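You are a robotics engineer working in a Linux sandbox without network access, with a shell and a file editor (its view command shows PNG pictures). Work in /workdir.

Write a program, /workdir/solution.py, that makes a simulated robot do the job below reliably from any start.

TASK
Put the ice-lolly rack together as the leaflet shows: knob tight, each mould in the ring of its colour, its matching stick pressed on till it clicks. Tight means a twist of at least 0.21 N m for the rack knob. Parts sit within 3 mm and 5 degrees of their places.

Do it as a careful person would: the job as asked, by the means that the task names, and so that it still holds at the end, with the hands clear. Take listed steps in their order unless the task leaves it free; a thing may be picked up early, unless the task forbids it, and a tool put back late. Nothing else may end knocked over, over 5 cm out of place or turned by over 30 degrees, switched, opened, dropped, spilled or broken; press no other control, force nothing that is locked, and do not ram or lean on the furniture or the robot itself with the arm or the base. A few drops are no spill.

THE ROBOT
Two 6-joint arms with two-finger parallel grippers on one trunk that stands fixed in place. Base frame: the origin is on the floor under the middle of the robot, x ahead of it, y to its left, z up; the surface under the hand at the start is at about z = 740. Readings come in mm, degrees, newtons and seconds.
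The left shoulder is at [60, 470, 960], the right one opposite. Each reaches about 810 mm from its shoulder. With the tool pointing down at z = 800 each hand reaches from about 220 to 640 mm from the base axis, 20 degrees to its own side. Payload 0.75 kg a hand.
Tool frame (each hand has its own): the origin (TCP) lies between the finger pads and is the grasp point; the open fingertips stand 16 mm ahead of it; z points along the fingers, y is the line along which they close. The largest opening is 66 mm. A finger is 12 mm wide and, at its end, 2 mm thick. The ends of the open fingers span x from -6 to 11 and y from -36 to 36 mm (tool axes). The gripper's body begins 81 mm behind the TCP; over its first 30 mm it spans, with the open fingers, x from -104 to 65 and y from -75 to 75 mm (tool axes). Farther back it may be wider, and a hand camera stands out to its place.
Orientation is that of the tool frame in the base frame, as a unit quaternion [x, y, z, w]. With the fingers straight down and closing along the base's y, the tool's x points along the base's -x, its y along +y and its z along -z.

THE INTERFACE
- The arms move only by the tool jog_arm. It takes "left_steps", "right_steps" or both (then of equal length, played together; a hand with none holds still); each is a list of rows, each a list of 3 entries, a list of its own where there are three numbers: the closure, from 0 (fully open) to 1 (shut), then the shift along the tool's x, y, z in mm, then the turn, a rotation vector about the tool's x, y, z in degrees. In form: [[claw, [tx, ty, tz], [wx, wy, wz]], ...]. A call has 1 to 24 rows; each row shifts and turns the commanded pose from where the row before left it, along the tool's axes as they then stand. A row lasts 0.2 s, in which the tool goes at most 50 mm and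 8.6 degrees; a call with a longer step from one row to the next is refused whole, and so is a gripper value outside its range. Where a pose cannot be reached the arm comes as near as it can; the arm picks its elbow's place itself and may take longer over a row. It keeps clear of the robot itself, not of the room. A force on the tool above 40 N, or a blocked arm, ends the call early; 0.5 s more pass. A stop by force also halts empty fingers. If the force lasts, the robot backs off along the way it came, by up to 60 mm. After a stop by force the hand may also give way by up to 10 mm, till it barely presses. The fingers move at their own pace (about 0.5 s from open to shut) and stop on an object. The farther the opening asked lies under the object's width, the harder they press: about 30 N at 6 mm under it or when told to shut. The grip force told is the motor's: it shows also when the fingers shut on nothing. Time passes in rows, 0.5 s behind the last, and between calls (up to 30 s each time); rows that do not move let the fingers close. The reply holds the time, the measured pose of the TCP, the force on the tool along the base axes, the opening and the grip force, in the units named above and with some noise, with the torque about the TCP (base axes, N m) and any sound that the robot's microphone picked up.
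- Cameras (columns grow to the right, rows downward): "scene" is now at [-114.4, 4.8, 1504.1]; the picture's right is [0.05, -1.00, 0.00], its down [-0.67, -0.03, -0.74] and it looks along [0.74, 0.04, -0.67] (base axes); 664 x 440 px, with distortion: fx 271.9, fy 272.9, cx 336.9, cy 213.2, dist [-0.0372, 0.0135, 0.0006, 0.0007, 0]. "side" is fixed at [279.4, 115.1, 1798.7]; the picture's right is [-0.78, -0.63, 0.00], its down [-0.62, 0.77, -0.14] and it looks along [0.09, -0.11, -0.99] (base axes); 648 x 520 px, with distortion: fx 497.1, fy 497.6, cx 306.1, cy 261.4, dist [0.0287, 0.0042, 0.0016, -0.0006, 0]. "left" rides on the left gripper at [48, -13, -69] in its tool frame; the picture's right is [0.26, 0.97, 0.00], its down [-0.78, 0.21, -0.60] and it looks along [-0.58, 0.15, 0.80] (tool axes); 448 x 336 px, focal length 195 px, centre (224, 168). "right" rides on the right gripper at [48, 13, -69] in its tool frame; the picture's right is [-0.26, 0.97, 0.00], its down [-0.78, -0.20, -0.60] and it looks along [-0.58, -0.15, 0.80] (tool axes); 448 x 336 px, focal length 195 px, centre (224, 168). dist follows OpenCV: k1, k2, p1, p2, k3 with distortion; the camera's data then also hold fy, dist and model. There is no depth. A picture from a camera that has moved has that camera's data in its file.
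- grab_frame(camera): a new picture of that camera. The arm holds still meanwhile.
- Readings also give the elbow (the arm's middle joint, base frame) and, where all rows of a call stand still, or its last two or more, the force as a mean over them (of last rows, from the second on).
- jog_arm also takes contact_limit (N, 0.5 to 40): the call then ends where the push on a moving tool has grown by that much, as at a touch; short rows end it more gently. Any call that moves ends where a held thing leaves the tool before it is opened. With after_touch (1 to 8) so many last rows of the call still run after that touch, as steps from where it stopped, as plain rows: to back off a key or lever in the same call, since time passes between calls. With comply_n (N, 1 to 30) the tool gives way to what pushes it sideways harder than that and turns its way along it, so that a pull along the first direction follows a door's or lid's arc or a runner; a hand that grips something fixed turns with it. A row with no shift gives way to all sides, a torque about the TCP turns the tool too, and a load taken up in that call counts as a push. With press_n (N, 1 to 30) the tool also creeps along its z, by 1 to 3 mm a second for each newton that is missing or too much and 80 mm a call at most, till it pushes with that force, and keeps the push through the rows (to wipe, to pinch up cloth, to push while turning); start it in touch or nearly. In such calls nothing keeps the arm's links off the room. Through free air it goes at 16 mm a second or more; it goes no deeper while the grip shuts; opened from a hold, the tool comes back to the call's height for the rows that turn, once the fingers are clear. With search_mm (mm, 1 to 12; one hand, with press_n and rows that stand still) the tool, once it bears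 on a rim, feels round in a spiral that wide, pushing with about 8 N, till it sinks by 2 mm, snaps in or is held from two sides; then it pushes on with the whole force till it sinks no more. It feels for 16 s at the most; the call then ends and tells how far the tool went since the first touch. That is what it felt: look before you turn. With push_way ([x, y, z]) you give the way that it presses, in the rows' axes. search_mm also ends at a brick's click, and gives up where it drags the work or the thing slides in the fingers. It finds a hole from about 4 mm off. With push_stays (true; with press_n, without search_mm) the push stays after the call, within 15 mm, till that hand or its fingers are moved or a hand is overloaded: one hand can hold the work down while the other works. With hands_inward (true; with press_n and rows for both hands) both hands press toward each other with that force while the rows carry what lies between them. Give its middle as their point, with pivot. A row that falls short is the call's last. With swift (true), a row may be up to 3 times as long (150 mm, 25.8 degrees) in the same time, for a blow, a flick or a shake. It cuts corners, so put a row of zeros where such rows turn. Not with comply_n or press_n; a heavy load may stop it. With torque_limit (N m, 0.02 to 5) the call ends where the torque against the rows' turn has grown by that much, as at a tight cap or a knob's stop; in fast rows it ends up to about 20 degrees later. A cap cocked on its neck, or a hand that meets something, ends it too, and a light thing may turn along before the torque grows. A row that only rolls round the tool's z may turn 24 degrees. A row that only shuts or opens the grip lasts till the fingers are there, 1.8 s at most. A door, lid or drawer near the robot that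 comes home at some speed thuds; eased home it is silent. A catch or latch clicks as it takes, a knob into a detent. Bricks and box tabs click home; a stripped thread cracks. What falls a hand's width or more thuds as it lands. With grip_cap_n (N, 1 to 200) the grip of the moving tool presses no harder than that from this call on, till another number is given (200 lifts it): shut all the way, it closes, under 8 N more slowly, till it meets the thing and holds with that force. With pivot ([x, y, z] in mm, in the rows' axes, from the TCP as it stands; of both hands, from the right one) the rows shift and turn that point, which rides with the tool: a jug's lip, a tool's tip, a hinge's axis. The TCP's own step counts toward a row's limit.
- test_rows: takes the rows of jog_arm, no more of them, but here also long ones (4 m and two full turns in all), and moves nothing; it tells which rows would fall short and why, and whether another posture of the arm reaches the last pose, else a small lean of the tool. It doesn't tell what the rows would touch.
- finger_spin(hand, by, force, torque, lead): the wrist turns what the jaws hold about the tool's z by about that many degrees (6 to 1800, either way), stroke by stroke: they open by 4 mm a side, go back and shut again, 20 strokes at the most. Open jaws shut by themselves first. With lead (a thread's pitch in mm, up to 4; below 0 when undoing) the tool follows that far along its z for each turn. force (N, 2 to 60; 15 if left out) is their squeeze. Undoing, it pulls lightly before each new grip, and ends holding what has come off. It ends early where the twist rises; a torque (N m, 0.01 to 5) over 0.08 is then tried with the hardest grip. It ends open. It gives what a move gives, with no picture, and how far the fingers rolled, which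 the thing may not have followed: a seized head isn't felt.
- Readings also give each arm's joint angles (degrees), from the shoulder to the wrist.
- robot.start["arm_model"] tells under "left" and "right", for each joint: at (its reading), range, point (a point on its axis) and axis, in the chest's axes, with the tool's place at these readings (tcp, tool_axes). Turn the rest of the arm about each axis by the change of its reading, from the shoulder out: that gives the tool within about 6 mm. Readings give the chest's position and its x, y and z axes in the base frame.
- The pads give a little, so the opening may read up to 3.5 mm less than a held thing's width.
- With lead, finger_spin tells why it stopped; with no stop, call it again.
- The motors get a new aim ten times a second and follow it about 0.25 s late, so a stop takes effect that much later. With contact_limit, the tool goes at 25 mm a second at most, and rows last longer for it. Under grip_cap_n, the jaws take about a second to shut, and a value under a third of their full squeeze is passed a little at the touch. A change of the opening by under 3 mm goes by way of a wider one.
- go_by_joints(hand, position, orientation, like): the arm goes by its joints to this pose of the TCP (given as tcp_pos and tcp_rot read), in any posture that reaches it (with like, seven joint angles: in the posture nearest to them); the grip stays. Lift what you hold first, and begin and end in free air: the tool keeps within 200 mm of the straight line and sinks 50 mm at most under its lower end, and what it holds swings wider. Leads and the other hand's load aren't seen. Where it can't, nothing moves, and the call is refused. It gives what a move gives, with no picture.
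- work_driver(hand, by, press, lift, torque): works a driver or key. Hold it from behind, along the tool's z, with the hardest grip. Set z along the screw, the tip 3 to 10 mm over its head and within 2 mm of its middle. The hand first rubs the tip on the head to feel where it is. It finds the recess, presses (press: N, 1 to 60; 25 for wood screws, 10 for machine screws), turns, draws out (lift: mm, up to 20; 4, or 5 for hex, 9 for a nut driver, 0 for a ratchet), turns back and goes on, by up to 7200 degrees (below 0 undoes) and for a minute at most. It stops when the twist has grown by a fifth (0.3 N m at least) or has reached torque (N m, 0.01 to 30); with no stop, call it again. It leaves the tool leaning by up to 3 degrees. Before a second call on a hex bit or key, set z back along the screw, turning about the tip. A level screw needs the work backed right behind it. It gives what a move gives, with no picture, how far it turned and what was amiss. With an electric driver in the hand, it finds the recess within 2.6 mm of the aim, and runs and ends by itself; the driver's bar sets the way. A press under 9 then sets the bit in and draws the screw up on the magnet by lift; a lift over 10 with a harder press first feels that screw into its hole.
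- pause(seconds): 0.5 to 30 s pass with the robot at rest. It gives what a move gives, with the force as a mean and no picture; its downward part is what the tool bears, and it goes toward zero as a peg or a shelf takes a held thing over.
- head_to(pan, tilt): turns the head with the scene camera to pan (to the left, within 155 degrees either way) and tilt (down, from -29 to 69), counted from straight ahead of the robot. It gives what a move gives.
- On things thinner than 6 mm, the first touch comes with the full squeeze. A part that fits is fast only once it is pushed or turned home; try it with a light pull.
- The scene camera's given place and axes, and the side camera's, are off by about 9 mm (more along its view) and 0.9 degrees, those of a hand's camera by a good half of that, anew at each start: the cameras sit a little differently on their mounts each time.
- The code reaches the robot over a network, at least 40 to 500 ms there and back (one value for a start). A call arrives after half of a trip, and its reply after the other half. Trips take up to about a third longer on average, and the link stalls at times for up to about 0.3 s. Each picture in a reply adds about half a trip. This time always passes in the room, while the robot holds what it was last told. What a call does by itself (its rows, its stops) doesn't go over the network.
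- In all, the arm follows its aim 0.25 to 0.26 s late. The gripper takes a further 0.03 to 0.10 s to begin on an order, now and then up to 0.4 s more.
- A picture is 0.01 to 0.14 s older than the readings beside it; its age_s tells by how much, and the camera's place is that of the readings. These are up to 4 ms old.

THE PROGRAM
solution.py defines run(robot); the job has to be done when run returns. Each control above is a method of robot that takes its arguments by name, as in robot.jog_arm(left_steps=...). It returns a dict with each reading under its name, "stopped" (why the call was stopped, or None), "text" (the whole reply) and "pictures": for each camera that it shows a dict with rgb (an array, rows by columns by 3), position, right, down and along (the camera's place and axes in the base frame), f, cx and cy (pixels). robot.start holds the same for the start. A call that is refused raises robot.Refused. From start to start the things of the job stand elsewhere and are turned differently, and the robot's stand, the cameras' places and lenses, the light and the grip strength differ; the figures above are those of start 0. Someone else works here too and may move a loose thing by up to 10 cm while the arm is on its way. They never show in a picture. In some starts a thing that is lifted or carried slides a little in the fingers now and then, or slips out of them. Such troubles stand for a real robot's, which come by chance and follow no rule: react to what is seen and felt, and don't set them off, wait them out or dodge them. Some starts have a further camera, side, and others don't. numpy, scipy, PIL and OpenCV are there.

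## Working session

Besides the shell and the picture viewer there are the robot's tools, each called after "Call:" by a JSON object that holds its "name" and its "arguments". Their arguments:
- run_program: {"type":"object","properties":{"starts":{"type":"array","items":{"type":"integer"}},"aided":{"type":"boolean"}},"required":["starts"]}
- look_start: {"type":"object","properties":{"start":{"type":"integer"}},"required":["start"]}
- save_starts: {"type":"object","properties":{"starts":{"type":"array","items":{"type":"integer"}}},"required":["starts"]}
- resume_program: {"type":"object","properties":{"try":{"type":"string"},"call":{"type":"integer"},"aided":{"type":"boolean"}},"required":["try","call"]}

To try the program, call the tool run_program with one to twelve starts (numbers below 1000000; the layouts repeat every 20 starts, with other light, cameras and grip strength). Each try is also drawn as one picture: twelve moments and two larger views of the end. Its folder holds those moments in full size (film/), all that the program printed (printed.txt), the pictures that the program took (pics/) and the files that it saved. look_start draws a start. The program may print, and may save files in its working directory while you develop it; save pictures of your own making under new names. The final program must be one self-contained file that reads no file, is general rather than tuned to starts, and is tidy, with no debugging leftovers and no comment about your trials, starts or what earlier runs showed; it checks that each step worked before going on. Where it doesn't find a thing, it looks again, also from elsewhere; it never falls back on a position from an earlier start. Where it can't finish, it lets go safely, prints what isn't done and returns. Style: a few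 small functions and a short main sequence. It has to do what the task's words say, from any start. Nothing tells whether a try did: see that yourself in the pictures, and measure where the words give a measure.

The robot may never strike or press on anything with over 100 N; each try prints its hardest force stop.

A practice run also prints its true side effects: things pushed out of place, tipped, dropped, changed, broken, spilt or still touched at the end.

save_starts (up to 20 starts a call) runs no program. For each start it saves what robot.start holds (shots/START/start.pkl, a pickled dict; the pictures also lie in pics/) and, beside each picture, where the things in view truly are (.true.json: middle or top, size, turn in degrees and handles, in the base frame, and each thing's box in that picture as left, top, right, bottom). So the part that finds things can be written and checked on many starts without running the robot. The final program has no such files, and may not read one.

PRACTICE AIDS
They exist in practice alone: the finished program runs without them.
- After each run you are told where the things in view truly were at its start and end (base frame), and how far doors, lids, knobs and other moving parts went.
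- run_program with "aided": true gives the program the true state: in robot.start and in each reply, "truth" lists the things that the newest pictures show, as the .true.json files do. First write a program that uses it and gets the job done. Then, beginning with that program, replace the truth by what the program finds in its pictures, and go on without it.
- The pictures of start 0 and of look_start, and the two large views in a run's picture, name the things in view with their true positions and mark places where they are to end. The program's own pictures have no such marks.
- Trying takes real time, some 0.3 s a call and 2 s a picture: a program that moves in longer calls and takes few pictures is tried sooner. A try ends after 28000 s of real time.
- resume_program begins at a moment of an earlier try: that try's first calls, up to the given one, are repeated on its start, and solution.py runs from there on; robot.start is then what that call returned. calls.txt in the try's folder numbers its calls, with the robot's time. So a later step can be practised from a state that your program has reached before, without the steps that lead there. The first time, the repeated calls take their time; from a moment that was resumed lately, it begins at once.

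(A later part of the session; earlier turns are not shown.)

```bash
cd /workdir/dev; cat p1_geometry.py p2_shapes.py
```

```text
"""Assembles the ice-lolly rack: plate, knob, six moulds, six sticks.

Lengths are in mm and angles in degrees. Poses are 4x4 matrices in the base frame.
The arms' readings are some degrees off, so the hand cameras fit the parts' outlines
and one Kalman filter keeps the parts' poses and the arms' errors together.
"""
from itertools import product

import cv2
import numpy as np
from numpy.linalg import inv, norm
from scipy.ndimage import gaussian_filter1d, maximum_filter1d, minimum_filter1d
from scipy.optimize import linear_sum_assignment
from scipy.spatial.transform import Rotation


class Trouble(Exception):
    """A step did not work."""


# ---------------------------------------------------------------- geometry

HAND_LENGTH, FOREARM = 199.7, 300.0
UPPER_ARM = np.array([60.0, 0.0, 300.0])
WRIST_TO_TOOL = np.array([[0.0, 0, 1], [0, 1, 0], [-1, 0, 0]])
UP = np.array([0.0, 0.0, 1.0])


def turn(x=0.0, y=0.0, z=0.0):
    return cv2.Rodrigues(np.radians([x, y, z]))[0]


def turn_of(rotation):
    return Rotation.from_matrix(rotation).as_rotvec(degrees=True)


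def pose(position=(0, 0, 0), rotation=np.eye(3)):
    matrix = np.eye(4)
    matrix[:3, :3], matrix[:3, 3] = rotation, position
    return matrix


def nudge(six):
    return pose(six[:3], turn(*six[3:]))


def apply(matrix, points):
    return np.asarray(points, float) @ matrix[:3, :3].T + matrix[:3, 3]


def raised(matrix, height):
    return pose(height * UP) @ matrix


def yaw_of(matrix):
    return np.degrees(np.arctan2(matrix[1, 0], matrix[0, 0]))


def aimed(position, yaw, lean):
    """A tool pose with the fingers down, leaning toward the direction yaw."""
    return pose(position, turn(z=yaw) @ turn(y=180 - lean))


def shoulder(side):
    return np.array([60.0, 470.0 * side, 960.0])


def forward(side, q):
    rotation = turn(z=-side * q[0]) @ turn(y=q[1])
    position = shoulder(side) + rotation @ UPPER_ARM
    rotation = rotation @ turn(y=q[2] - 90)
    position = position + FOREARM * rotation[:, 0]
    rotation = rotation @ turn(x=-side * q[3]) @ turn(y=q[4]) @ turn(x=-side * q[5])
    return pose(position + HAND_LENGTH * rotation[:, 0], rotation @ WRIST_TO_TOOL)


def wrist_of(side, tool):
    return tool[:3, 3] - HAND_LENGTH * tool[:3, 2] - shoulder(side)


def inverse(side, tool):
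    wrist = wrist_of(side, tool)
    span, upper = norm(wrist), norm(UPPER_ARM)
    if span >= upper + FOREARM:
        raise Trouble('a pose is out of reach')
    crank = np.arctan2(UPPER_ARM[0], UPPER_ARM[2])
    swing = np.arctan2(wrist[1], wrist[0])
    lift = np.arctan2(norm(wrist[:2]), wrist[2]) - crank
    lift -= np.arccos((upper ** 2 + span ** 2 - FOREARM ** 2) / (2 * upper * span))
    elbow = np.pi + crank - np.arccos((upper ** 2 + FOREARM ** 2 - span ** 2) / (2 * upper * FOREARM))
    swing, lift, elbow = np.degrees([swing, lift, elbow])
    rest = (turn(z=swing) @ turn(y=lift + elbow - 90)).T @ tool[:3, :3] @ WRIST_TO_TOOL.T
    roll, pitch, spin = Rotation.from_matrix(rest).as_euler('XYX', degrees=True)
    return np.array([-side * swing, lift, elbow, -side * roll, pitch, -side * spin])


# ---------------------------------------------------------------- outlines
# An outline is an array (n, 3, 3): for each point its place, the edge's direction
# and the direction out of the part, all in the part's own frame.

def edge(start, end, outward, count):
    start, end = np.array(start, float), np.array(end, float)
    places = start + (np.arange(count)[:, None] + 0.5) / count * (end - start)
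    return np.stack(np.broadcast_arrays(places, (end - start) / norm(end - start), outward), 1)


def hoop(centre, radius, count, outward=(1, 0)):
    angle = np.linspace(0, 2 * np.pi, count, endpoint=False)
    radial = np.c_[np.cos(angle), np.sin(angle), np.zeros(count)]
    return np.stack([centre + radius * radial, np.cross(UP, radial), outward[0] * radial + outward[1] * UP], 1)


def rectangle(x, y):
    return np.concatenate([edge((s * x, -y, 0), (s * x, y, 0), (s, 0, 0), 36) for s in (1, -1)]
                          + [edge((-x, s * y, 0), (x, s * y, 0), (0, s, 0), 24) for s in (1, -1)])


def lathe(profile, eye):
    """The silhouette of a round part; profile lists (radius, height) from the top down."""
    profile = np.array(profile, float)
    steps = np.diff(profile, axis=0)
    normals = np.c_[-steps[:, 1], steps[:, 0]] / norm(steps, axis=1)[:, None]
    parts = []
    for (radius, height), above, below in zip(profile[1:], normals, normals[1:]):
        if above[0] * below[1] - above[1] * below[0] < -0.3:
            rim = hoop(height * UP, radius, 36, (above + below) / norm(above + below))
            sight, radial = eye - rim[:, 0], np.cross(rim[:, 1], UP)
            facing = [(sight * (n[0] * radial + n[1] * UP)).sum(1) for n in (above, below)]
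            parts.append(rim[facing[0] * facing[1] < 0])
    for top, bottom, normal in zip(profile, profile[1:], normals):
        cosine = (top[0] - normal[1] * (eye[2] - top[1]) / max(normal[0], 1e-6)) / max(norm(eye[:2]), 1e-6)
        if normal[0] > 0.8 and abs(cosine) < 1:
            for angle in np.arctan2(eye[1], eye[0]) + np.array([1, -1]) * np.arccos(cosine):
                radial = np.array([np.cos(angle), np.sin(angle), 0])
                ends = [radius * radial + height * UP for radius, height in (top, bottom)]
                parts.append(edge(*ends, radial, int(top[1] - bottom[1]) // 3 + 1))
    return np.concatenate(parts)


def fingers(width):
    """The edges of both fingers that the hand's own camera sees, in the tool frame."""
    parts = []
    for s in (1, -1):
        near, far = np.array([8.09, s * (width / 2 + 0.51), 16]), np.array([-2.09, s * (width / 2 + 0.35), 16])
        back, face = np.array([0.197, s * 0.455, -1]), np.array([-0.344, s * 0.09, -1])
        parts += [edge(near + 1.5 * back, near + 26 * back, (1, 0, 0.2), 20),
                  edge(0.8 * near + 0.2 * far, 0.2 * near + 0.8 * far, (0, -s, 0.3), 8),
                  edge(far + 2 * face, far + 45 * face, (-0.6, -s * 0.8, 0), 20)]
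    return np.concatenate(parts)


# Heights count from the table; a round part's origin is the middle of its top.
TABLE = 740.0
RINGS = [(x, y) for x in (42, -42) for y in (-66, 0, 66)]
STAND = rectangle(70, 105)
PLATE = np.concatenate([rectangle(66, 105)] + [hoop((*ring, 0), 22.8, 30, (-1, 0)) for ring in RINGS])
KNOB = [(0, 0), (13.4, 0), (13.4, -16), (0, -16)]
MOULD = [(0, 0), (17, 0), (14, -82), (0, -82)]
MOUTH = hoop((0, 0, 0), 14.5, 36)
STICK = [(0, 0), (7.5, 0), (7.5, -4), (6.2, -8), (6.2, -35), (20, -35), (20, -43), (0, -43)]
```

```bash
cd /workdir/dev; cat p3_vision.py p4_belief.py
```

```text
# ---------------------------------------------------------------- vision

# hue, half the hue's range, least saturation in the shade (bright faces look paler)
HUES = {'red': (4, 13.5, 0.58), 'orange': (25, 8, 0.86), 'yellow': (48, 11, 0.68), 'green': (106, 44, 0.34),
        'teal': (162, 36, 0.34), 'blue': (218, 28, 0.24), 'purple': (300, 50, 0.3)}


def ramp(value, width):
    return np.clip(0.5 + value / width, 0, 1)


def likeness(rgb, colour):
    """How well each pixel fits a colour, from 0 to 1."""
    hue, saturation, value = np.moveaxis(cv2.cvtColor(rgb, cv2.COLOR_RGB2HSV), -1, 0)
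    if colour == 'black':
        return ramp(85 - value, 40)
    if colour == 'hollow':
        return -np.log(value + 10)
    if colour == 'white':
        return ramp(0.22 - saturation, 0.14) * ramp(value - 75, 30)
    middle, spread, least = HUES[colour]
    away = np.abs((hue - middle + 180) % 360 - 180)
    vivid = saturation - least * (1 - (value / 320) ** 2)
    return ramp(spread - away, spread / 2) * ramp(vivid, 0.2) * ramp(value - 20, 15)


def sample(image, pixels):
    flat = pixels.reshape(len(pixels), -1, 2).astype(np.float32)
    return cv2.remap(image, flat, None, cv2.INTER_LINEAR).reshape(pixels.shape[:-1] + image.shape[2:])


def grid(span, step):
    x, y = np.meshgrid(*[step * np.arange(-round(s / step), round(s / step) + 1.0) for s in np.broadcast_to(span, 2)])
    return np.c_[x.ravel(), y.ravel(), np.zeros(x.size)]


class Picture:
    def __init__(self, data):
        self.data = data
        self.rgb = cv2.GaussianBlur(np.asarray(data['rgb'], np.float32), (0, 0), 0.5)
        self.camera = pose(data['position'], np.c_[data['right'], data['down'], data['along']])

    def project(self, points):
        """Pixels of points given in the camera's frame."""
        data = self.data
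        flat = points[..., :2] / np.maximum(points[..., 2:], 5)
        if 'dist' in data:
            square = (flat ** 2).sum(-1, keepdims=True)
            flat = flat * (1 + data['dist'][0] * square + data['dist'][1] * square ** 2)
        return flat * (data['f'], data.get('fy', data['f'])) + (data['cx'] - 0.5, data['cy'] - 0.5)

    def seek(self, place, part, span, swing=0):
        """The shift and turn in a part's own plane at which its outline fits best, and that fit."""
        like, shifts, best = likeness(self.rgb, part.colour), grid(15, 3), (np.zeros(6), -1.0)
        for cell, yaw in product(grid(span, 33), range(-swing, swing + 1, 3)):
            outline = part.outline(place @ pose(cell))
            outline = outline[::len(outline) // 100 + 1] @ turn(z=yaw).T
            deep, inside, outside = [
                sample(like, self.project(apply(place, cell + shifts[:, None] + outline[:, 0] + depth * outline[:, 2])))
                for depth in (-6, -2.5, 4)]
            fit = ((deep + inside) / 2 * (1 - outside)).mean(1)
            if fit.max() > best[1]:
                best = (np.r_[cell + shifts[fit.argmax()], 0, 0, yaw], fit.max())
        return best

    def edges(self, place, outline, colour, reach):
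        """For each outline point: the edge found near it, its normal, if it was found, if it is in view."""
        pixel, ahead, beyond = (self.project(apply(place, outline[:, 0] + step))
                                for step in (0, 0.1 * outline[:, 1], 0.1 * outline[:, 2]))
        along = (ahead - pixel) / (norm(ahead - pixel, axis=1, keepdims=True) + 1e-9)
        normal = along[:, ::-1] * (-1, 1)
        normal *= np.sign(((beyond - pixel) * normal).sum(1, keepdims=True))
        offsets = np.arange(-reach - 6, reach + 6.1, 0.5)
        line = pixel[:, None] + offsets[:, None] * normal[:, None]
        rgb = sum(sample(self.rgb, line + k * along[:, None]) for k in (-1, 0, 1)) / 3
        slope = norm(gaussian_filter1d(rgb, 1.2, axis=1, order=1), axis=2)
        like, bright = likeness(rgb, colour), rgb.max(2)
        inside = np.roll(maximum_filter1d(like, 9, axis=1), 7, 1)
        outside = np.roll(minimum_filter1d(like, 3, axis=1), -4, 1)
        clear = (np.roll(maximum_filter1d(bright, 5, axis=1), -6, 1) > 50) | (colour in ('black', 'hollow'))
        peak = (slope >= np.roll(slope, 1, 1)) & (slope > np.roll(slope, -1, 1)) & (np.abs(offsets) <= reach)
        score = slope * (peak & clear & (inside - outside > 0.3)) * np.exp(-(offsets / reach) ** 2)
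        rows, best = np.arange(len(pixel)), np.clip(score.argmax(1), 1, len(offsets) - 2)
        before, at, after = (slope[rows, best + k] for k in (-1, 0, 1))
        offset = offsets[best] + 0.25 * (before - after) / np.minimum(before - 2 * at + after, -1e-6)
        framed = (np.abs(pixel / self.rgb.shape[1::-1] - 0.5) < 0.485).all(1)
        found = framed & (score[rows, best] > 2)
        return pixel + offset[:, None] * normal, normal, found, found | framed & clear[:, len(offsets) // 2]


    def trace(self, place, part, reach):
        """All of a part's outline points, followed by what edges() tells of them."""
        features = [(part.outline(place), part.colour)] + [(MOUTH, 'hollow')] * (part.shape is MOULD)
        found = [(outline[:, 0], *self.edges(place, outline, colour, reach)) for outline, colour in features]
        return [np.concatenate(column) for column in zip(*found)]

# ---------------------------------------------------------------- what is known

class Belief:
    """Small unknown offsets with their joint covariance, in slots of six."""

    def __init__(self, slots=24):
        self.x, self.cov, self.used = np.zeros(6 * slots), np.eye(6 * slots), 0

    def slot(self, spread):
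        indices = np.arange(self.used, self.used + 6)
        self.used += 6
        self.reset(indices, spread)
        return indices

    def reset(self, indices, spread):
        self.x[indices] = self.cov[indices] = self.cov[:, indices] = 0
        self.loosen(indices, spread)

    def loosen(self, indices, spread):
        self.cov[indices, indices] += np.square(spread)

    def adopt(self, indices, values, cov):
        """Takes new values and covariance for some offsets; the others follow."""
        prior = self.cov[np.ix_(indices, indices)]
        gain = self.cov[:, indices] @ inv(prior)
        self.x += gain @ (values - self.x[indices])
        self.cov -= gain @ (prior - cov) @ gain.T
        self.cov = (self.cov + self.cov.T) / 2


def standing(shift, yaw=0.1):
    """The spread of a part that stands upright at a known height."""
    return (shift, shift, 0.2, 0.05, 0.05, yaw)


class Part:
    """A thing with a pose: in the base frame, or in the tool frame while a hand holds it."""

    def __init__(self, belief, name, colour, shape, top):
        self.belief, self.name, self.colour, self.shape, self.top = belief, name, colour, shape, top
        self.round = isinstance(shape, list)
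        self.slot, self.base, self.held = belief.slot(1), np.eye(4), False

    def put(self, base, spread, held=False):
        self.base, self.held = base, held
        self.belief.reset(self.slot, spread)

    def pose(self, x=None):
        return self.base @ nudge((self.belief.x if x is None else x)[self.slot])

    def outline(self, place):
        return lathe(self.shape, inv(place)[:3, 3]) if self.round else self.shape


def fit_outlines(belief, picture, free, parts, places_at, start, reach):
    """Moves the offsets `free` till the parts' outlines lie on the picture's edges.

    Returns the offsets, their covariance and the share of each outline that fits.
    """
    x, prior = start.copy(), inv(belief.cov[np.ix_(free, free)])

    def pixels(x):
        return picture.project(np.concatenate([apply(*pair) for pair in zip(places_at(x), points)]))

    for reach in np.geomspace(reach, 2, 5):
        points, *seen, in_view = zip(*[picture.trace(*pair, reach) for pair in zip(places_at(x), parts)])
        target, normal, found = map(np.concatenate, seen)
        at = pixels(x)
        slopes = np.stack([((pixels(x + 0.01 * unit) - at) * normal).sum(1) / 0.01
                           for unit in np.eye(len(x))[free]], 1)
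        miss, step = ((target - at) * normal).sum(1), np.zeros(len(free))
        for softness in (1, 0.5, 0.25, 0.25):
            weight = found / (1 + ((miss - slopes @ step) / (softness * reach)) ** 2) ** 2 / 1.2 ** 2
            cov = inv(prior + slopes.T @ (weight[:, None] * slopes))
            step = cov @ (slopes.T @ (weight * miss) + prior @ (belief.x - x)[free])
        x[free] += step
    fitting = np.split(found & (np.abs(miss - slopes @ step) < 1), np.cumsum([len(p) for p in points])[:-1])
    return x, cov, [hits.sum() / max(view.sum(), 24) for hits, view in zip(fitting, in_view)]
```

```bash
cd /workdir/dev; cat p5_arm.py
```

```text
# ---------------------------------------------------------------- one arm

OPENING, AJAR = 66.1, 52.0
SAFE_HEIGHT = 930.0
STIFFNESS = np.array([3.2, 2.8, 4.0, 0.6, 1.0, 0.4])  # N m for each degree that a joint lags


def between(start, end, step, turn_step):
    """Poses from start (left out) to end, evenly spaced."""
    shift, spin = end[:3, 3] - start[:3, 3], turn_of(start[:3, :3].T @ end[:3, :3])
    count = int(max(norm(shift) / step, norm(spin) / turn_step)) + 1
    return [pose(start[:3, 3] + t * shift, start[:3, :3] @ turn(*t * spin)) for t in np.arange(1, count + 1) / count]


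class Arm:
    """Moves one hand to true poses, though its joints stick and read wrong, and looks through its camera."""

    def __init__(self, robot, name, belief):
        self.robot, self.name, self.belief = robot, name, belief
        self.side = 1 if name == 'left' else -1
        self.reply, self.claw, self.heard = robot.start, 0.0, ''
        self.command = self.reading()
        self.q = inverse(self.side, self.command)
        self.mount = inv(self.command) @ Picture(robot.start['pictures'][name]).camera
        self.offsets = belief.slot(2.5)
        self.lens = belief.slot((4, 4, 6, 0.35, 0.35, 0.35))
        self.wobble = belief.slot(1)
        self.lag = {1: np.array([0.15, -0.25, -0.1, 0.2, 0.3, 0.2]),
                    -1: np.array([-0.15, -2.8, -1.1, -0.15, -0.3, -0.2])}

    def reading(self):
        return pose(self.reply[self.name + '_tcp_pos'],
                    Rotation.from_quat(self.reply[self.name + '_tcp_rot']).as_matrix())

    def tool(self):
        """Where the tool truly is."""
        return forward(self.side, self.q + self.belief.x[self.offsets])

    def width(self):
        return self.reply[self.name + '_grip_width']

    def twist(self):
        """The torque with which the tool turns clockwise about its own axis."""
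        return -self.reading()[:3, 2] @ self.reply[self.name + '_ft_torque']

    def note(self, reply):
        self.reply = reply
        self.heard += reply['text'].lower()
        self.moved_to(inverse(self.side, self.reading()))

    def moved_to(self, q):
        self.belief.loosen(self.offsets, 0.025 * np.sqrt(np.abs(q - self.q).max()))
        self.q = q

    def play(self, commands, turn_step=8, **options):
        """Sends the tool's commanded poses as rows and tells whether all of them ran."""
        rows = []
        for command in commands:
            for step in between(self.command, command, 45, turn_step):
                change = inv(self.command) @ step
                rows.append([self.claw, change[:3, 3].tolist(), turn_of(change[:3, :3]).tolist()])
                self.command = step
        for first in range(0, len(rows), 24):
            self.note(self.robot.jog_arm(**{self.name + '_steps': rows[first:first + 24]}, **options))
            if self.reply['stopped'] or 'out of reach' in self.reply['text']:
                self.command = forward(self.side, self.q + self.lag_at(self.q, 0))
                return False
        return True

    def load(self, q):
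        """The shoulder sticks the more, the farther the arm is stretched."""
        return np.array([1, norm(wrist_of(self.side, forward(self.side, q))[:2]) / 550, 1, 1, 1, 1])

    def lag_at(self, q, way):
        """How far the command must lead a joint that goes up (1), down (-1) or stays (0)."""
        return (1 + way) / 2 * self.lag[1] + (1 - way) / 2 * self.lag[-1] * self.load(q)

    def joints(self, tool):
        return inverse(self.side, tool) - self.belief.x[self.offsets]

    def give(self, q):
        """How far the soft joints give way while the tool pushes down with one newton."""
        drops = [forward(self.side, q)[2, 3] - forward(self.side, q + unit)[2, 3] for unit in np.eye(6)]
        return np.degrees(drops) / 1000 / STIFFNESS

    def move(self, *goals, step=25, free=True, push=0):
        """Goes along straight lines; in free air it learns the joints' lags from what it misses."""
        path = [self.tool()]
        for goal in goals:
            path += between(path[-1], goal, step, 6)
        if step > 12:
            path[-1:] = between(path[-2], path[-1], 10, 3) + [path[-1]]
        commands, anchor, since, way = [], self.q, self.q, np.zeros(6)
        for q in map(self.joints, path[1:]):
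            moving = np.abs(q - anchor) > 0.12
            now = np.where(moving, np.sign(q - anchor), way)
            since, anchor, way = np.where(now != way, anchor, since), np.where(moving, q, anchor), now
            if push:
                way[1] = 1
            commands.append(forward(self.side, q + self.lag_at(q, way) + push * self.give(q)))
        if self.play(commands) and free:
            miss = np.clip(q - self.q, -0.8, 0.8) * np.clip(np.abs(q - since) / 0.5, 0.4, 1) * 0.4
            self.lag[1] += miss * (way > 0)
            self.lag[-1] += miss * (way < 0) / self.load(q)

    def rise(self, height=SAFE_HEIGHT):
        """Goes up; where the arm is too short for that, also back toward its shoulder."""
        tool = self.tool()
        if tool[2, 3] < height:
            goal = raised(tool, height - tool[2, 3])
            wrist = wrist_of(self.side, goal) * (1, 1, 0)
            inward = max(0, norm(wrist) - np.sqrt(590 ** 2 - wrist_of(self.side, goal)[2] ** 2))
            self.move(pose(-inward * wrist / norm(wrist)) @ goal, step=15, free=False)

    def travel(self, goal):
        """Goes up, then by joints through free air; afterwards the commanded pose is known exactly."""
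        self.rise()
        q = self.joints(goal)
        q += self.lag_at(q, 0)
        command = forward(self.side, q)
        self.note(self.robot.go_by_joints(hand=self.name, position=command[:3, 3].tolist(),
                                          orientation=Rotation.from_matrix(command[:3, :3]).as_quat().tolist(),
                                          like=np.insert(q, 2, 0).tolist()))
        self.command = command

    def park(self):
        self.travel(aimed((330, 420 * self.side, 1000), 0, 0))

    def grip(self, width):
        self.claw = float(np.clip(1 - width / OPENING, 0, 1))
        self.play([self.command])

    def roll(self, angle, turn_step, **options):
        """Turns the tool clockwise about its own axis."""
        return self.play([self.command @ pose(rotation=turn(z=t * angle)) for t in (0.5, 1, 1, 1)],
                         turn_step, **options)

    def bear_down(self, force):
        self.move(self.tool(), step=5, free=False, push=force)

    def least_lean(self, least, poses):
        """The smallest lean at which the hand reaches all of poses(lean)."""
        for lean in range(least, 51):
            if all(norm(wrist_of(self.side, tool)) < 590 for tool in poses(lean)):
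                return lean
        raise Trouble(f'the {self.name} hand cannot reach so far')

    def viewpoint(self, target, yaw, distance):
        def view(lean):
            return aimed(target, yaw, lean) @ pose((-10, 0, -distance))
        return view(self.least_lean(15, lambda lean: [view(lean)]))

    def picture(self):
        picture = Picture(self.robot.grab_frame(camera=self.name)['pictures'][self.name])
        self.moved_to(inverse(self.side, picture.camera @ inv(self.mount)))
        self.belief.reset(self.wobble, (0.2, 0.2, 0.2, 0.07, 0.07, 0.07))
        return picture

    def places(self, parts, x):
        """The parts' poses in the camera's frame."""
        in_tool = inv(self.mount @ nudge(x[self.lens] + x[self.wobble]))
        in_base = in_tool @ inv(forward(self.side, self.q + x[self.offsets]))
        return [(in_tool if part.held else in_base) @ part.pose(x) for part in parts]

    def track(self, picture, parts, start=None, reach=8, least=0.22):
        """Fits the parts to the picture and returns those that were found where expected."""
        start = self.belief.x if start is None else start
        while parts:
            free = np.concatenate([self.offsets, self.lens, self.wobble] + [part.slot for part in parts])
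            x, cov, shares = fit_outlines(self.belief, picture, free, parts,
                                          lambda x: self.places(parts, x), start, reach)
            found = [part for part, share in zip(parts, shares) if share > least]
            if found == parts:
                self.belief.adopt(free, x[free], cov)
                break
            parts = found
        return parts

    def follow(self, picture, part, changes):
        """Gives a part that one of the changes which puts most of its outline on edges."""
        place, = self.places([part], self.belief.x)
        best = max(changes, key=lambda change: picture.trace(place @ nudge(change), part, 2)[3].mean())
        self.belief.x[part.slot] += best
        self.belief.loosen(part.slot, best)

    def spot(self, picture, part, span, swing=9):
        """Finds a standing part anew, within span of where it was."""
        part.put(part.pose(), standing(span / 2, 0.1 if part.round else swing / 2))
        place, = self.places([part], self.belief.x)
        start = self.belief.x.copy()
        start[part.slot], _ = picture.seek(place, part, span, 0 if part.round else swing)
        return bool(self.track(picture, [part], start, 12, 0.33 if part.round else 0.5))

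    def calibrate(self):
        """Finds from the fingers' outlines how the camera truly sits on the hand."""
        own = Part(self.belief, 'fingers', 'black', STAND, 0)
        own.put(np.eye(4), 0.05, held=True)
        for width in (OPENING, 26):
            self.grip(width)
            picture, own.shape = self.picture(), fingers(self.width())
            start = self.belief.x.copy()
            shift, _ = picture.seek(self.places([own], start)[0], own, 15)
            start[self.lens[:3]] -= shift[:3] @ self.mount[:3, :3]
            if not self.track(picture, [own], start, 12, 0.4):
                raise Trouble(f'the {self.name} camera does not show its fingers')
        self.grip(AJAR)
```

```bash
cd /workdir/dev; cat p6_task.py
```

```text
# ---------------------------------------------------------------- handling

class Hands:
    """Finding, picking up and setting down."""

    def __init__(self, robot):
        self.robot, self.belief = robot, Belief()
        self.left, self.right = Arm(robot, 'left', self.belief), Arm(robot, 'right', self.belief)
        self.loads = {}  # for an arm that carries: the part and where it was taken from

    def overview(self):
        for arm in (self.left, self.right):
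            arm.park()
        self.robot.head_to(pan=0, tilt=50)
        return Picture(self.robot.grab_frame(camera='scene')['pictures']['scene'])

    def survey(self, picture, part, centre, span):
        """Finds a part roughly with the head's camera."""
        base = pose((*centre, part.top))
        shift, _ = picture.seek(inv(picture.camera) @ base, part, span, 0 if part.round else 12)
        part.put(base @ nudge(shift), standing(20))

    def find(self, arm, part, yaw):
        """Looks for a part with the hand's camera: from near, from farther, and where the head sees it."""
        for distance, span, anew in ((160, 66, False), (230, 132, False), (180, 66, True)):
            if anew:
                self.survey(self.overview(), part, part.pose()[:2, 3], 150)
            arm.travel(arm.viewpoint(part.pose()[:3, 3], yaw, distance))
            if arm.spot(arm.picture(), part, span, 24):
                return
        raise Trouble(f'the {part.name} was not found')

    def pick(self, arm, part, point, yaw, lean):
        """Grips a part at a point of its own frame."""
        def grasp(lean, height):
            return part.pose() @ raised(aimed(point, yaw, lean), height)

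        lean = arm.least_lean(lean, lambda lean: [grasp(lean, 0), grasp(lean, 50)])
        for height, step in ((70, 25), (35, 8)):
            arm.move(grasp(lean, height), step=step)
            if not arm.track(arm.picture(), [part]):
                raise Trouble(f'the {part.name} is not where it was')
        arm.move(grasp(lean, 14), step=7)
        arm.move(grasp(lean, 0), step=5)
        arm.grip(0)
        if arm.width() < 6:
            raise Trouble(f'the fingers missed the {part.name}')
        self.loads[arm] = part, part.pose()
        part.put(inv(arm.tool()) @ part.pose(), (1.2, 1.2, 1.2, 2, 2, 0.1 if part.round else 2), held=True)

    def carry(self, arm, part, place, **options):
        arm.move(place @ inv(part.pose()), **options)
        if arm.width() < 6:
            raise Trouble(f'the {part.name} slipped out')

    def height(self, arm, part, place):
        return (inv(place) @ arm.tool() @ part.pose())[2, 3]

    def check_hold(self, arm, part, *others):
        """Sees how the part lies in the fingers now, and where the others are."""
        if arm.width() < 6:
            raise Trouble(f'the {part.name} slipped out')
        picture = arm.picture()
        self.belief.loosen(part.slot, (0.3, 0.3, 0.5, 0.7, 0.7, 0.1))
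        if part.name != 'knob':
            arm.follow(picture, part, [np.array([0, 0, -slide, 0, 0, 0]) for slide in (0, -2, *range(2, 20, 2))])
        seen = arm.track(picture, [part, *others])
        if part not in seen:
            self.belief.loosen(part.slot, (2, 2, 4, 3, 3, 0.1))
            arm.track(picture, [part], reach=24)
        for other in others:
            if other not in seen:
                raise Trouble(f'the {other.name} is not where it was')

    def lower(self, arm, part, seat, entry, depth, other):
        """Lowers the held part from entry, where it meets the other part, to depth over seat()."""
        for _ in range(8):
            for heights, step in (([22], 15), ([15, 9], 4)):
                for height in heights:
                    self.carry(arm, part, raised(seat(), entry + height), step=step)
                self.check_hold(arm, part, other)
            self.carry(arm, part, raised(seat(), entry + 3), step=4)
            for goal in sorted({max(entry - 3, depth), max(entry - 9, depth), depth}, reverse=True):
                self.carry(arm, part, raised(seat(), goal), step=4, free=False)
                if self.height(arm, part, seat()) > goal + 4:
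                    break
            self.check_hold(arm, part, other)
            if self.height(arm, part, seat()) < max(depth, 0) + 2.5 + entry / 10:
                return
        raise Trouble(f'the {part.name} does not go into its place')

    def release(self, arm, part, place):
        arm.bear_down(0)
        arm.grip(AJAR)
        self.loads.pop(arm, None)
        part.put(place, standing(2, 0.1 if part.round else 2))
        arm.move(raised(arm.tool(), 45), step=10, free=False)

    def let_go(self, arm):
        """Takes a part that is still in the fingers back to where it was, opens and rises."""
        part, source = self.loads.pop(arm, (None, None))
        if part and arm.width() > 6:
            arm.rise(970)
            for height, step in ((100, 20), (55, 10), (25, 4), (2, 4)):
                arm.move(raised(source, height) @ inv(part.pose()), step=step, free=False)
            self.release(arm, part, source)
        elif part:
            part.put(pose((*arm.tool()[:2, 3], part.top)), standing(50))
        arm.bear_down(0)
        arm.grip(AJAR)
        arm.rise()

    def attempt(self, step, *arguments):
        """Runs a step till it works, four times at the most."""
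        for _ in range(4):
            try:
                step(*arguments)
                return True
            except (Trouble, self.robot.Refused) as trouble:
                print(f'{step.__name__}: {trouble}')
            for arm in (self.left, self.right):
                self.let_go(arm)
        return False


# ---------------------------------------------------------------- the job

COLOURS = ('red', 'orange', 'yellow', 'green', 'blue', 'purple')
BASE_TOP, PLATE_RISE, KNOB_HEIGHT, STUD_RISE = 752.0, 43.0, 38.0, 13.0
MOULD_RISE, STICK_RISE = 39.0, 75.5  # their tops above the plate
WORK_PLACE = pose((300, -25, BASE_TOP))


class Job(Hands):
    def __init__(self, robot):
        super().__init__(robot)
        self.stand = Part(self.belief, 'stand', 'white', STAND, BASE_TOP)
        self.plate = Part(self.belief, 'plate', 'white', PLATE, 773)
        self.knob = Part(self.belief, 'knob', 'teal', KNOB, 786)
        self.moulds = {colour: Part(self.belief, colour + ' mould', colour, MOULD, 830) for colour in COLOURS}
        self.sticks = {colour: Part(self.belief, colour + ' stick', colour, STICK, 852) for colour in COLOURS}
        self.rings = {}

    def on_plate(self, x, y, rise):
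        return pose(apply(self.plate.pose(), (x, y, rise)))

    def seat(self, part):
        return self.on_plate(*self.rings[part.colour], MOULD_RISE if part.shape is MOULD else STICK_RISE)

    def prepare(self):
        picture = self.overview()
        for arm in (self.left, self.right):
            arm.calibrate()
        self.survey(picture, self.stand, (490, 0), (120, 120))
        self.survey(picture, self.plate, (620, 220), (100, 140))
        self.survey(picture, self.knob, (620, 90), (70, 140))
        for colour in COLOURS:
            self.survey(picture, self.moulds[colour], (470, 240), (140, 170))
            self.survey(picture, self.sticks[colour], (500, -270), (140, 190))

    def draw_stand_near(self):
        """An upright hand, as the knob needs it, does not reach the stand where it is."""
        arm, stand = self.left, self.stand
        self.find(arm, stand, -40)
        arm.move(arm.viewpoint(stand.pose()[:3, 3], -10, 130))
        arm.track(arm.picture(), [stand])
        self.pick(arm, stand, (0, 0, 25), -50, 25)
        start = self.loads.pop(arm)[1]
        drawn = pose((WORK_PLACE[0, 3] - start[0, 3], 0, 0)) @ start
        arm.move(drawn @ inv(stand.pose()), WORK_PLACE @ inv(stand.pose()), step=12, free=False)
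        self.release(arm, stand, WORK_PLACE)
        self.find(arm, stand, -20)
        if norm(stand.pose()[:3, 3] - WORK_PLACE[:3, 3]) > 25:
            raise Trouble('the stand did not come along')

    def fit_plate(self):
        arm, plate, stand = self.left, self.plate, self.stand

        def seat():
            return raised(stand.pose(), PLATE_RISE)

        self.find(arm, plate, 0)
        self.pick(arm, plate, (-42, 33, 6), 0, 5)
        arm.move(raised(arm.tool(), 20), step=6, free=False)
        self.check_hold(arm, plate)
        arm.rise(885)
        self.carry(arm, plate, raised(seat(), 85), step=18)
        self.check_hold(arm, plate, stand)
        self.lower(arm, plate, seat, STUD_RISE, -2, stand)
        self.release(arm, plate, seat())
        if not arm.track(arm.picture(), [plate]):
            raise Trouble('the plate does not lie on the stand')

    def start_knob(self):
        """The hand reaches the knob only leaning, so it stands it on the plate and grips it anew."""
        arm, knob = self.left, self.knob

        def aside():
            return self.on_plate(0, 45, KNOB_HEIGHT)

        self.find(arm, knob, -52)
        self.pick(arm, knob, (0, 0, -7), -52, 25)
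        arm.move(raised(arm.tool(), 30), step=8, free=False)
        arm.rise(905)
        self.carry(arm, knob, raised(aside(), 80), step=20)
        self.lower(arm, knob, aside, 0, -2, self.plate)
        self.release(arm, knob, aside())
        self.pick(arm, knob, (0, 0, -3), -52, 0)
        arm.move(raised(arm.tool(), 35), step=8, free=False)
        self.lower(arm, knob, lambda: self.on_plate(0, 0, KNOB_HEIGHT), STUD_RISE, 5.5, self.plate)
        self.loads.pop(arm)

    def grip_knob(self):
        """Takes a new grip on the knob with the wrist turned back."""
        arm = self.left
        arm.bear_down(0)
        arm.grip(44)
        arm.move(raised(arm.tool(), 14), step=7, free=False)
        arm.roll(arm.q[5] - 140, 23)
        self.belief.loosen(self.plate.slot, (2, 2, 0, 0, 0, 3))
        picture = arm.picture()
        if not arm.track(picture, [self.plate], reach=14) and not arm.spot(picture, self.plate, 33, 45):
            raise Trouble('the plate is not where it was')
        grasp = self.on_plate(0, 0, KNOB_HEIGHT - 2) @ aimed((0, 0, 0), yaw_of(arm.tool()) + 180, 0)
        arm.move(raised(grasp, 7), step=4)
        arm.move(grasp, step=4)
        arm.grip(0)

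    def turn_knob(self, angle, turn_step, **options):
        ran = self.left.roll(angle, turn_step, **options)
        if not 20 < self.left.width() < 32:
            raise Trouble('the fingers are off the knob')
        return ran

    def tighten_knob(self):
        """Pushes down while it turns, or the stand would turn along."""
        arm, idle = self.left, []
        if arm.claw < 1:
            self.find(arm, self.plate, -52)
            arm.move(self.on_plate(0, 0, KNOB_HEIGHT + 10) @ aimed((0, 0, 0), -52, 0), step=12)
            self.grip_knob()
        for _ in range(16):
            arm.bear_down(8)
            if self.turn_knob(arm.q[5] + 110, 12, torque_limit=0.12):
                idle.append(arm.twist())
            elif self.twist_to(max(np.median(idle or [0.1]), 0.06) + 0.27):
                self.release(arm, self.knob, self.on_plate(0, 0, KNOB_HEIGHT))
                return
            self.grip_knob()
        raise Trouble('the knob does not get tight')

    def twist_to(self, torque):
        """Turns the seated knob on in small steps and tells whether the twist got that high."""
        arm, twists = self.left, [0]
        arm.bear_down(14)
        while len(twists) < 8 and arm.q[5] > -160 and min(twists[-2:]) < torque:
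            self.turn_knob(7, 1.3)
            twists.append(arm.twist())
        return min(twists[-2:]) >= torque

    def read_rings(self):
        arm = self.left
        self.find(arm, self.plate, -30)
        picture = arm.picture()
        place, = arm.places([self.plate], self.belief.x)
        pixels = picture.project(apply(place, [hoop((*ring, 0), 20.5, 24)[:, 0] for ring in RINGS]))
        fits = np.stack([sample(likeness(picture.rgb, colour), pixels).mean(1) for colour in COLOURS], 1)
        rings, colours = linear_sum_assignment(-fits)
        if np.sort(fits[rings, colours])[1] < 0.15:
            raise Trouble('the colours of the rings cannot be told')
        self.rings = {COLOURS[colour]: RINGS[ring] for ring, colour in zip(rings, colours)}

    def grasp_for(self, arm, part):
        """Point, yaw and lean of a grasp with which the hand also reaches the part's ring."""
        yaw, above = -40 * arm.side, raised(self.seat(part), 95)
        return (0, 0, -12.5), yaw, arm.least_lean(20, lambda lean: [above @ aimed((0, 0, 0), yaw, lean)])

    def stands_upright(self, arm, part):
        picture = arm.picture()
        if not arm.track(picture, [self.plate]):
            raise Trouble('the plate is not where it was')
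        part.put(self.seat(part), (2, 2, 1, 1.5, 1.5, 0.1))
        lever = np.radians(part.pose()[2, 3] - self.plate.pose()[2, 3])
        arm.follow(picture, part, [np.array([lever * y, -lever * x, 0, x, y, 0])
                                   for x, y, _ in sorted(grid(12, 2).tolist(), key=norm)])
        if not arm.track(picture, [part]):
            raise Trouble(f'the {part.name} is not in its ring')
        return norm((inv(self.seat(part)) @ part.pose())[:2, 3]) < 2.2 + 1.2 * lever

    def straighten(self, arm, part):
        """A mould can stay leaning in its ring; then it is lifted a little and set down again."""
        for _ in range(4):
            if self.stands_upright(arm, part):
                return
            self.pick(arm, part, *self.grasp_for(arm, part))
            self.loads.pop(arm)
            self.carry(arm, part, raised(self.seat(part), 12), step=3, free=False)
            self.check_hold(arm, part, self.plate)
            for height in (6, 1.5):
                self.carry(arm, part, raised(self.seat(part), height), step=3, free=False)
            self.release(arm, part, self.seat(part))
        raise Trouble(f'the {part.name} does not stand upright')

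    def fit_mould(self, colour):
        arm, mould = self.left, self.moulds[colour]
        self.find(arm, mould, -40)
        self.pick(arm, mould, *self.grasp_for(arm, mould))
        arm.move(raised(arm.tool(), 25), step=7, free=False)
        self.check_hold(arm, mould)
        arm.rise(920)
        self.carry(arm, mould, raised(self.seat(mould), 95))
        self.lower(arm, mould, lambda: self.seat(mould), PLATE_RISE, 1.5, self.plate)
        self.release(arm, mould, self.seat(mould))
        self.straighten(arm, mould)

    def meet_rack(self):
        """Lets the right hand learn its errors from views of the plate."""
        arm = self.right
        self.left.park()
        self.find(arm, self.plate, 40)
        for yaw, distance in ((0, 130), (60, 120)):
            arm.move(arm.viewpoint(self.plate.pose()[:3, 3], yaw, distance))
            arm.track(arm.picture(), [self.plate])

    def press_home(self, arm, stick, seat):
        """Pushes the stick down its mould, the harder the less it sinks, till it clicks."""
        arm.heard, force = '', 0
        while 'snap' not in arm.heard and 'click' not in arm.heard:
            if force > 26:
                raise Trouble(f'the {stick.name} does not click')
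            goal = max(self.height(arm, stick, seat) - 6, 0)
            self.carry(arm, stick, raised(seat, goal), step=3, free=False, push=force)
            if goal == 0 or self.height(arm, stick, seat) > goal + 2.5:
                force += 3

    def fit_stick(self, colour):
        arm, stick, mould = self.right, self.sticks[colour], self.moulds[colour]

        def seat():
            return raised(mould.pose(), STICK_RISE - MOULD_RISE)

        self.find(arm, stick, 40)
        self.pick(arm, stick, *self.grasp_for(arm, stick))
        arm.move(raised(arm.tool(), 55), step=7, free=False)
        self.check_hold(arm, stick)
        arm.rise(970)
        self.carry(arm, stick, raised(self.seat(stick), 112))
        self.check_hold(arm, stick, self.plate)
        self.carry(arm, stick, raised(self.seat(stick), 70), step=10)
        self.check_hold(arm, stick, self.plate)
        mould.put(self.seat(mould), standing(1.5))
        for height in (56, 38):
            self.carry(arm, stick, raised(seat(), height), step=5)
            self.check_hold(arm, stick, mould, self.plate)
        self.loads.pop(arm)
        self.carry(arm, stick, raised(seat(), 30), step=4)
        self.press_home(arm, stick, seat())
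        self.release(arm, stick, self.seat(stick))
        self.straighten(arm, stick)


def run(robot):
    job = Job(robot)
    for step in (job.prepare, job.draw_stand_near, job.fit_plate, job.start_knob, job.tighten_knob, job.read_rings):
        if not job.attempt(step):
            return
    moulds = [colour for colour in job.rings if job.attempt(job.fit_mould, colour)]
    job.attempt(job.meet_rack)
    sticks = [colour for colour in moulds if job.attempt(job.fit_stick, colour)]
    print(len(moulds), len(sticks))
    job.overview()
```

```bash
cd /workdir/runs; ls -d 014*; for d in 014*; do echo == $d; grep -n "TROUBLE" $d/log.txt; done; grep -n "STEP fit_stick" 014_start1/log.txt
```

```text
014_start1
014_start2
014_start3
014_start4
014_start5
014_start7
== 014_start1
77:[74] TROUBLE Trouble('the stand is not where it was')
637:[575] TROUBLE Trouble('the green stick does not click')
644:[580] TROUBLE Trouble('the right hand cannot reach so far')
651:[585] TROUBLE Trouble('the right hand cannot reach so far')
658:[590] TROUBLE Trouble('the right hand cannot reach so far')
== 014_start2
743:[659] TROUBLE Trouble('the red stick does not click')
750:[664] TROUBLE Trouble('the right hand cannot reach so far')
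757:[669] TROUBLE Trouble('the right hand cannot reach so far')
764:[674] TROUBLE Trouble('the right hand cannot reach so far')
== 014_start3
== 014_start4
605:[546] TROUBLE Trouble('the green stick does not click')
612:[551] TROUBLE Trouble('the right hand cannot reach so far')
619:[556] TROUBLE Trouble('the right hand cannot reach so far')
625:[560] TROUBLE Trouble('the right hand cannot reach so far')
705:[631] TROUBLE Trouble('the orange stick does not click')
712:[636] TROUBLE Trouble('the right hand cannot reach so far')
718:[640] TROUBLE Trouble('the right hand cannot reach so far')
724:[644] TROUBLE Trouble('the right hand cannot reach so far')
== 014_start5
21:[20] TROUBLE Trouble('the stand is not where it was')
== 014_start7
618:[557] TROUBLE Trouble('the yellow stick was not found')
697:[629] TROUBLE Trouble('the orange stick does not click')
704:[634] TROUBLE Trouble('the right hand cannot reach so far')
710:[638] TROUBLE Trouble('the right hand cannot reach so far')
716:[642] TROUBLE Trouble('the right hand cannot reach so far')
515:[467] === STEP fit_stick purple
560:[506] === STEP fit_stick blue
600:[540] === STEP fit_stick green
643:[580] === STEP fit_stick green
650:[585] === STEP fit_stick green
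657:[590] === STEP fit_stick green
666:[595] === STEP fit_stick yellow
705:[628] === STEP fit_stick orange
743:[660] === STEP fit_stick red
```

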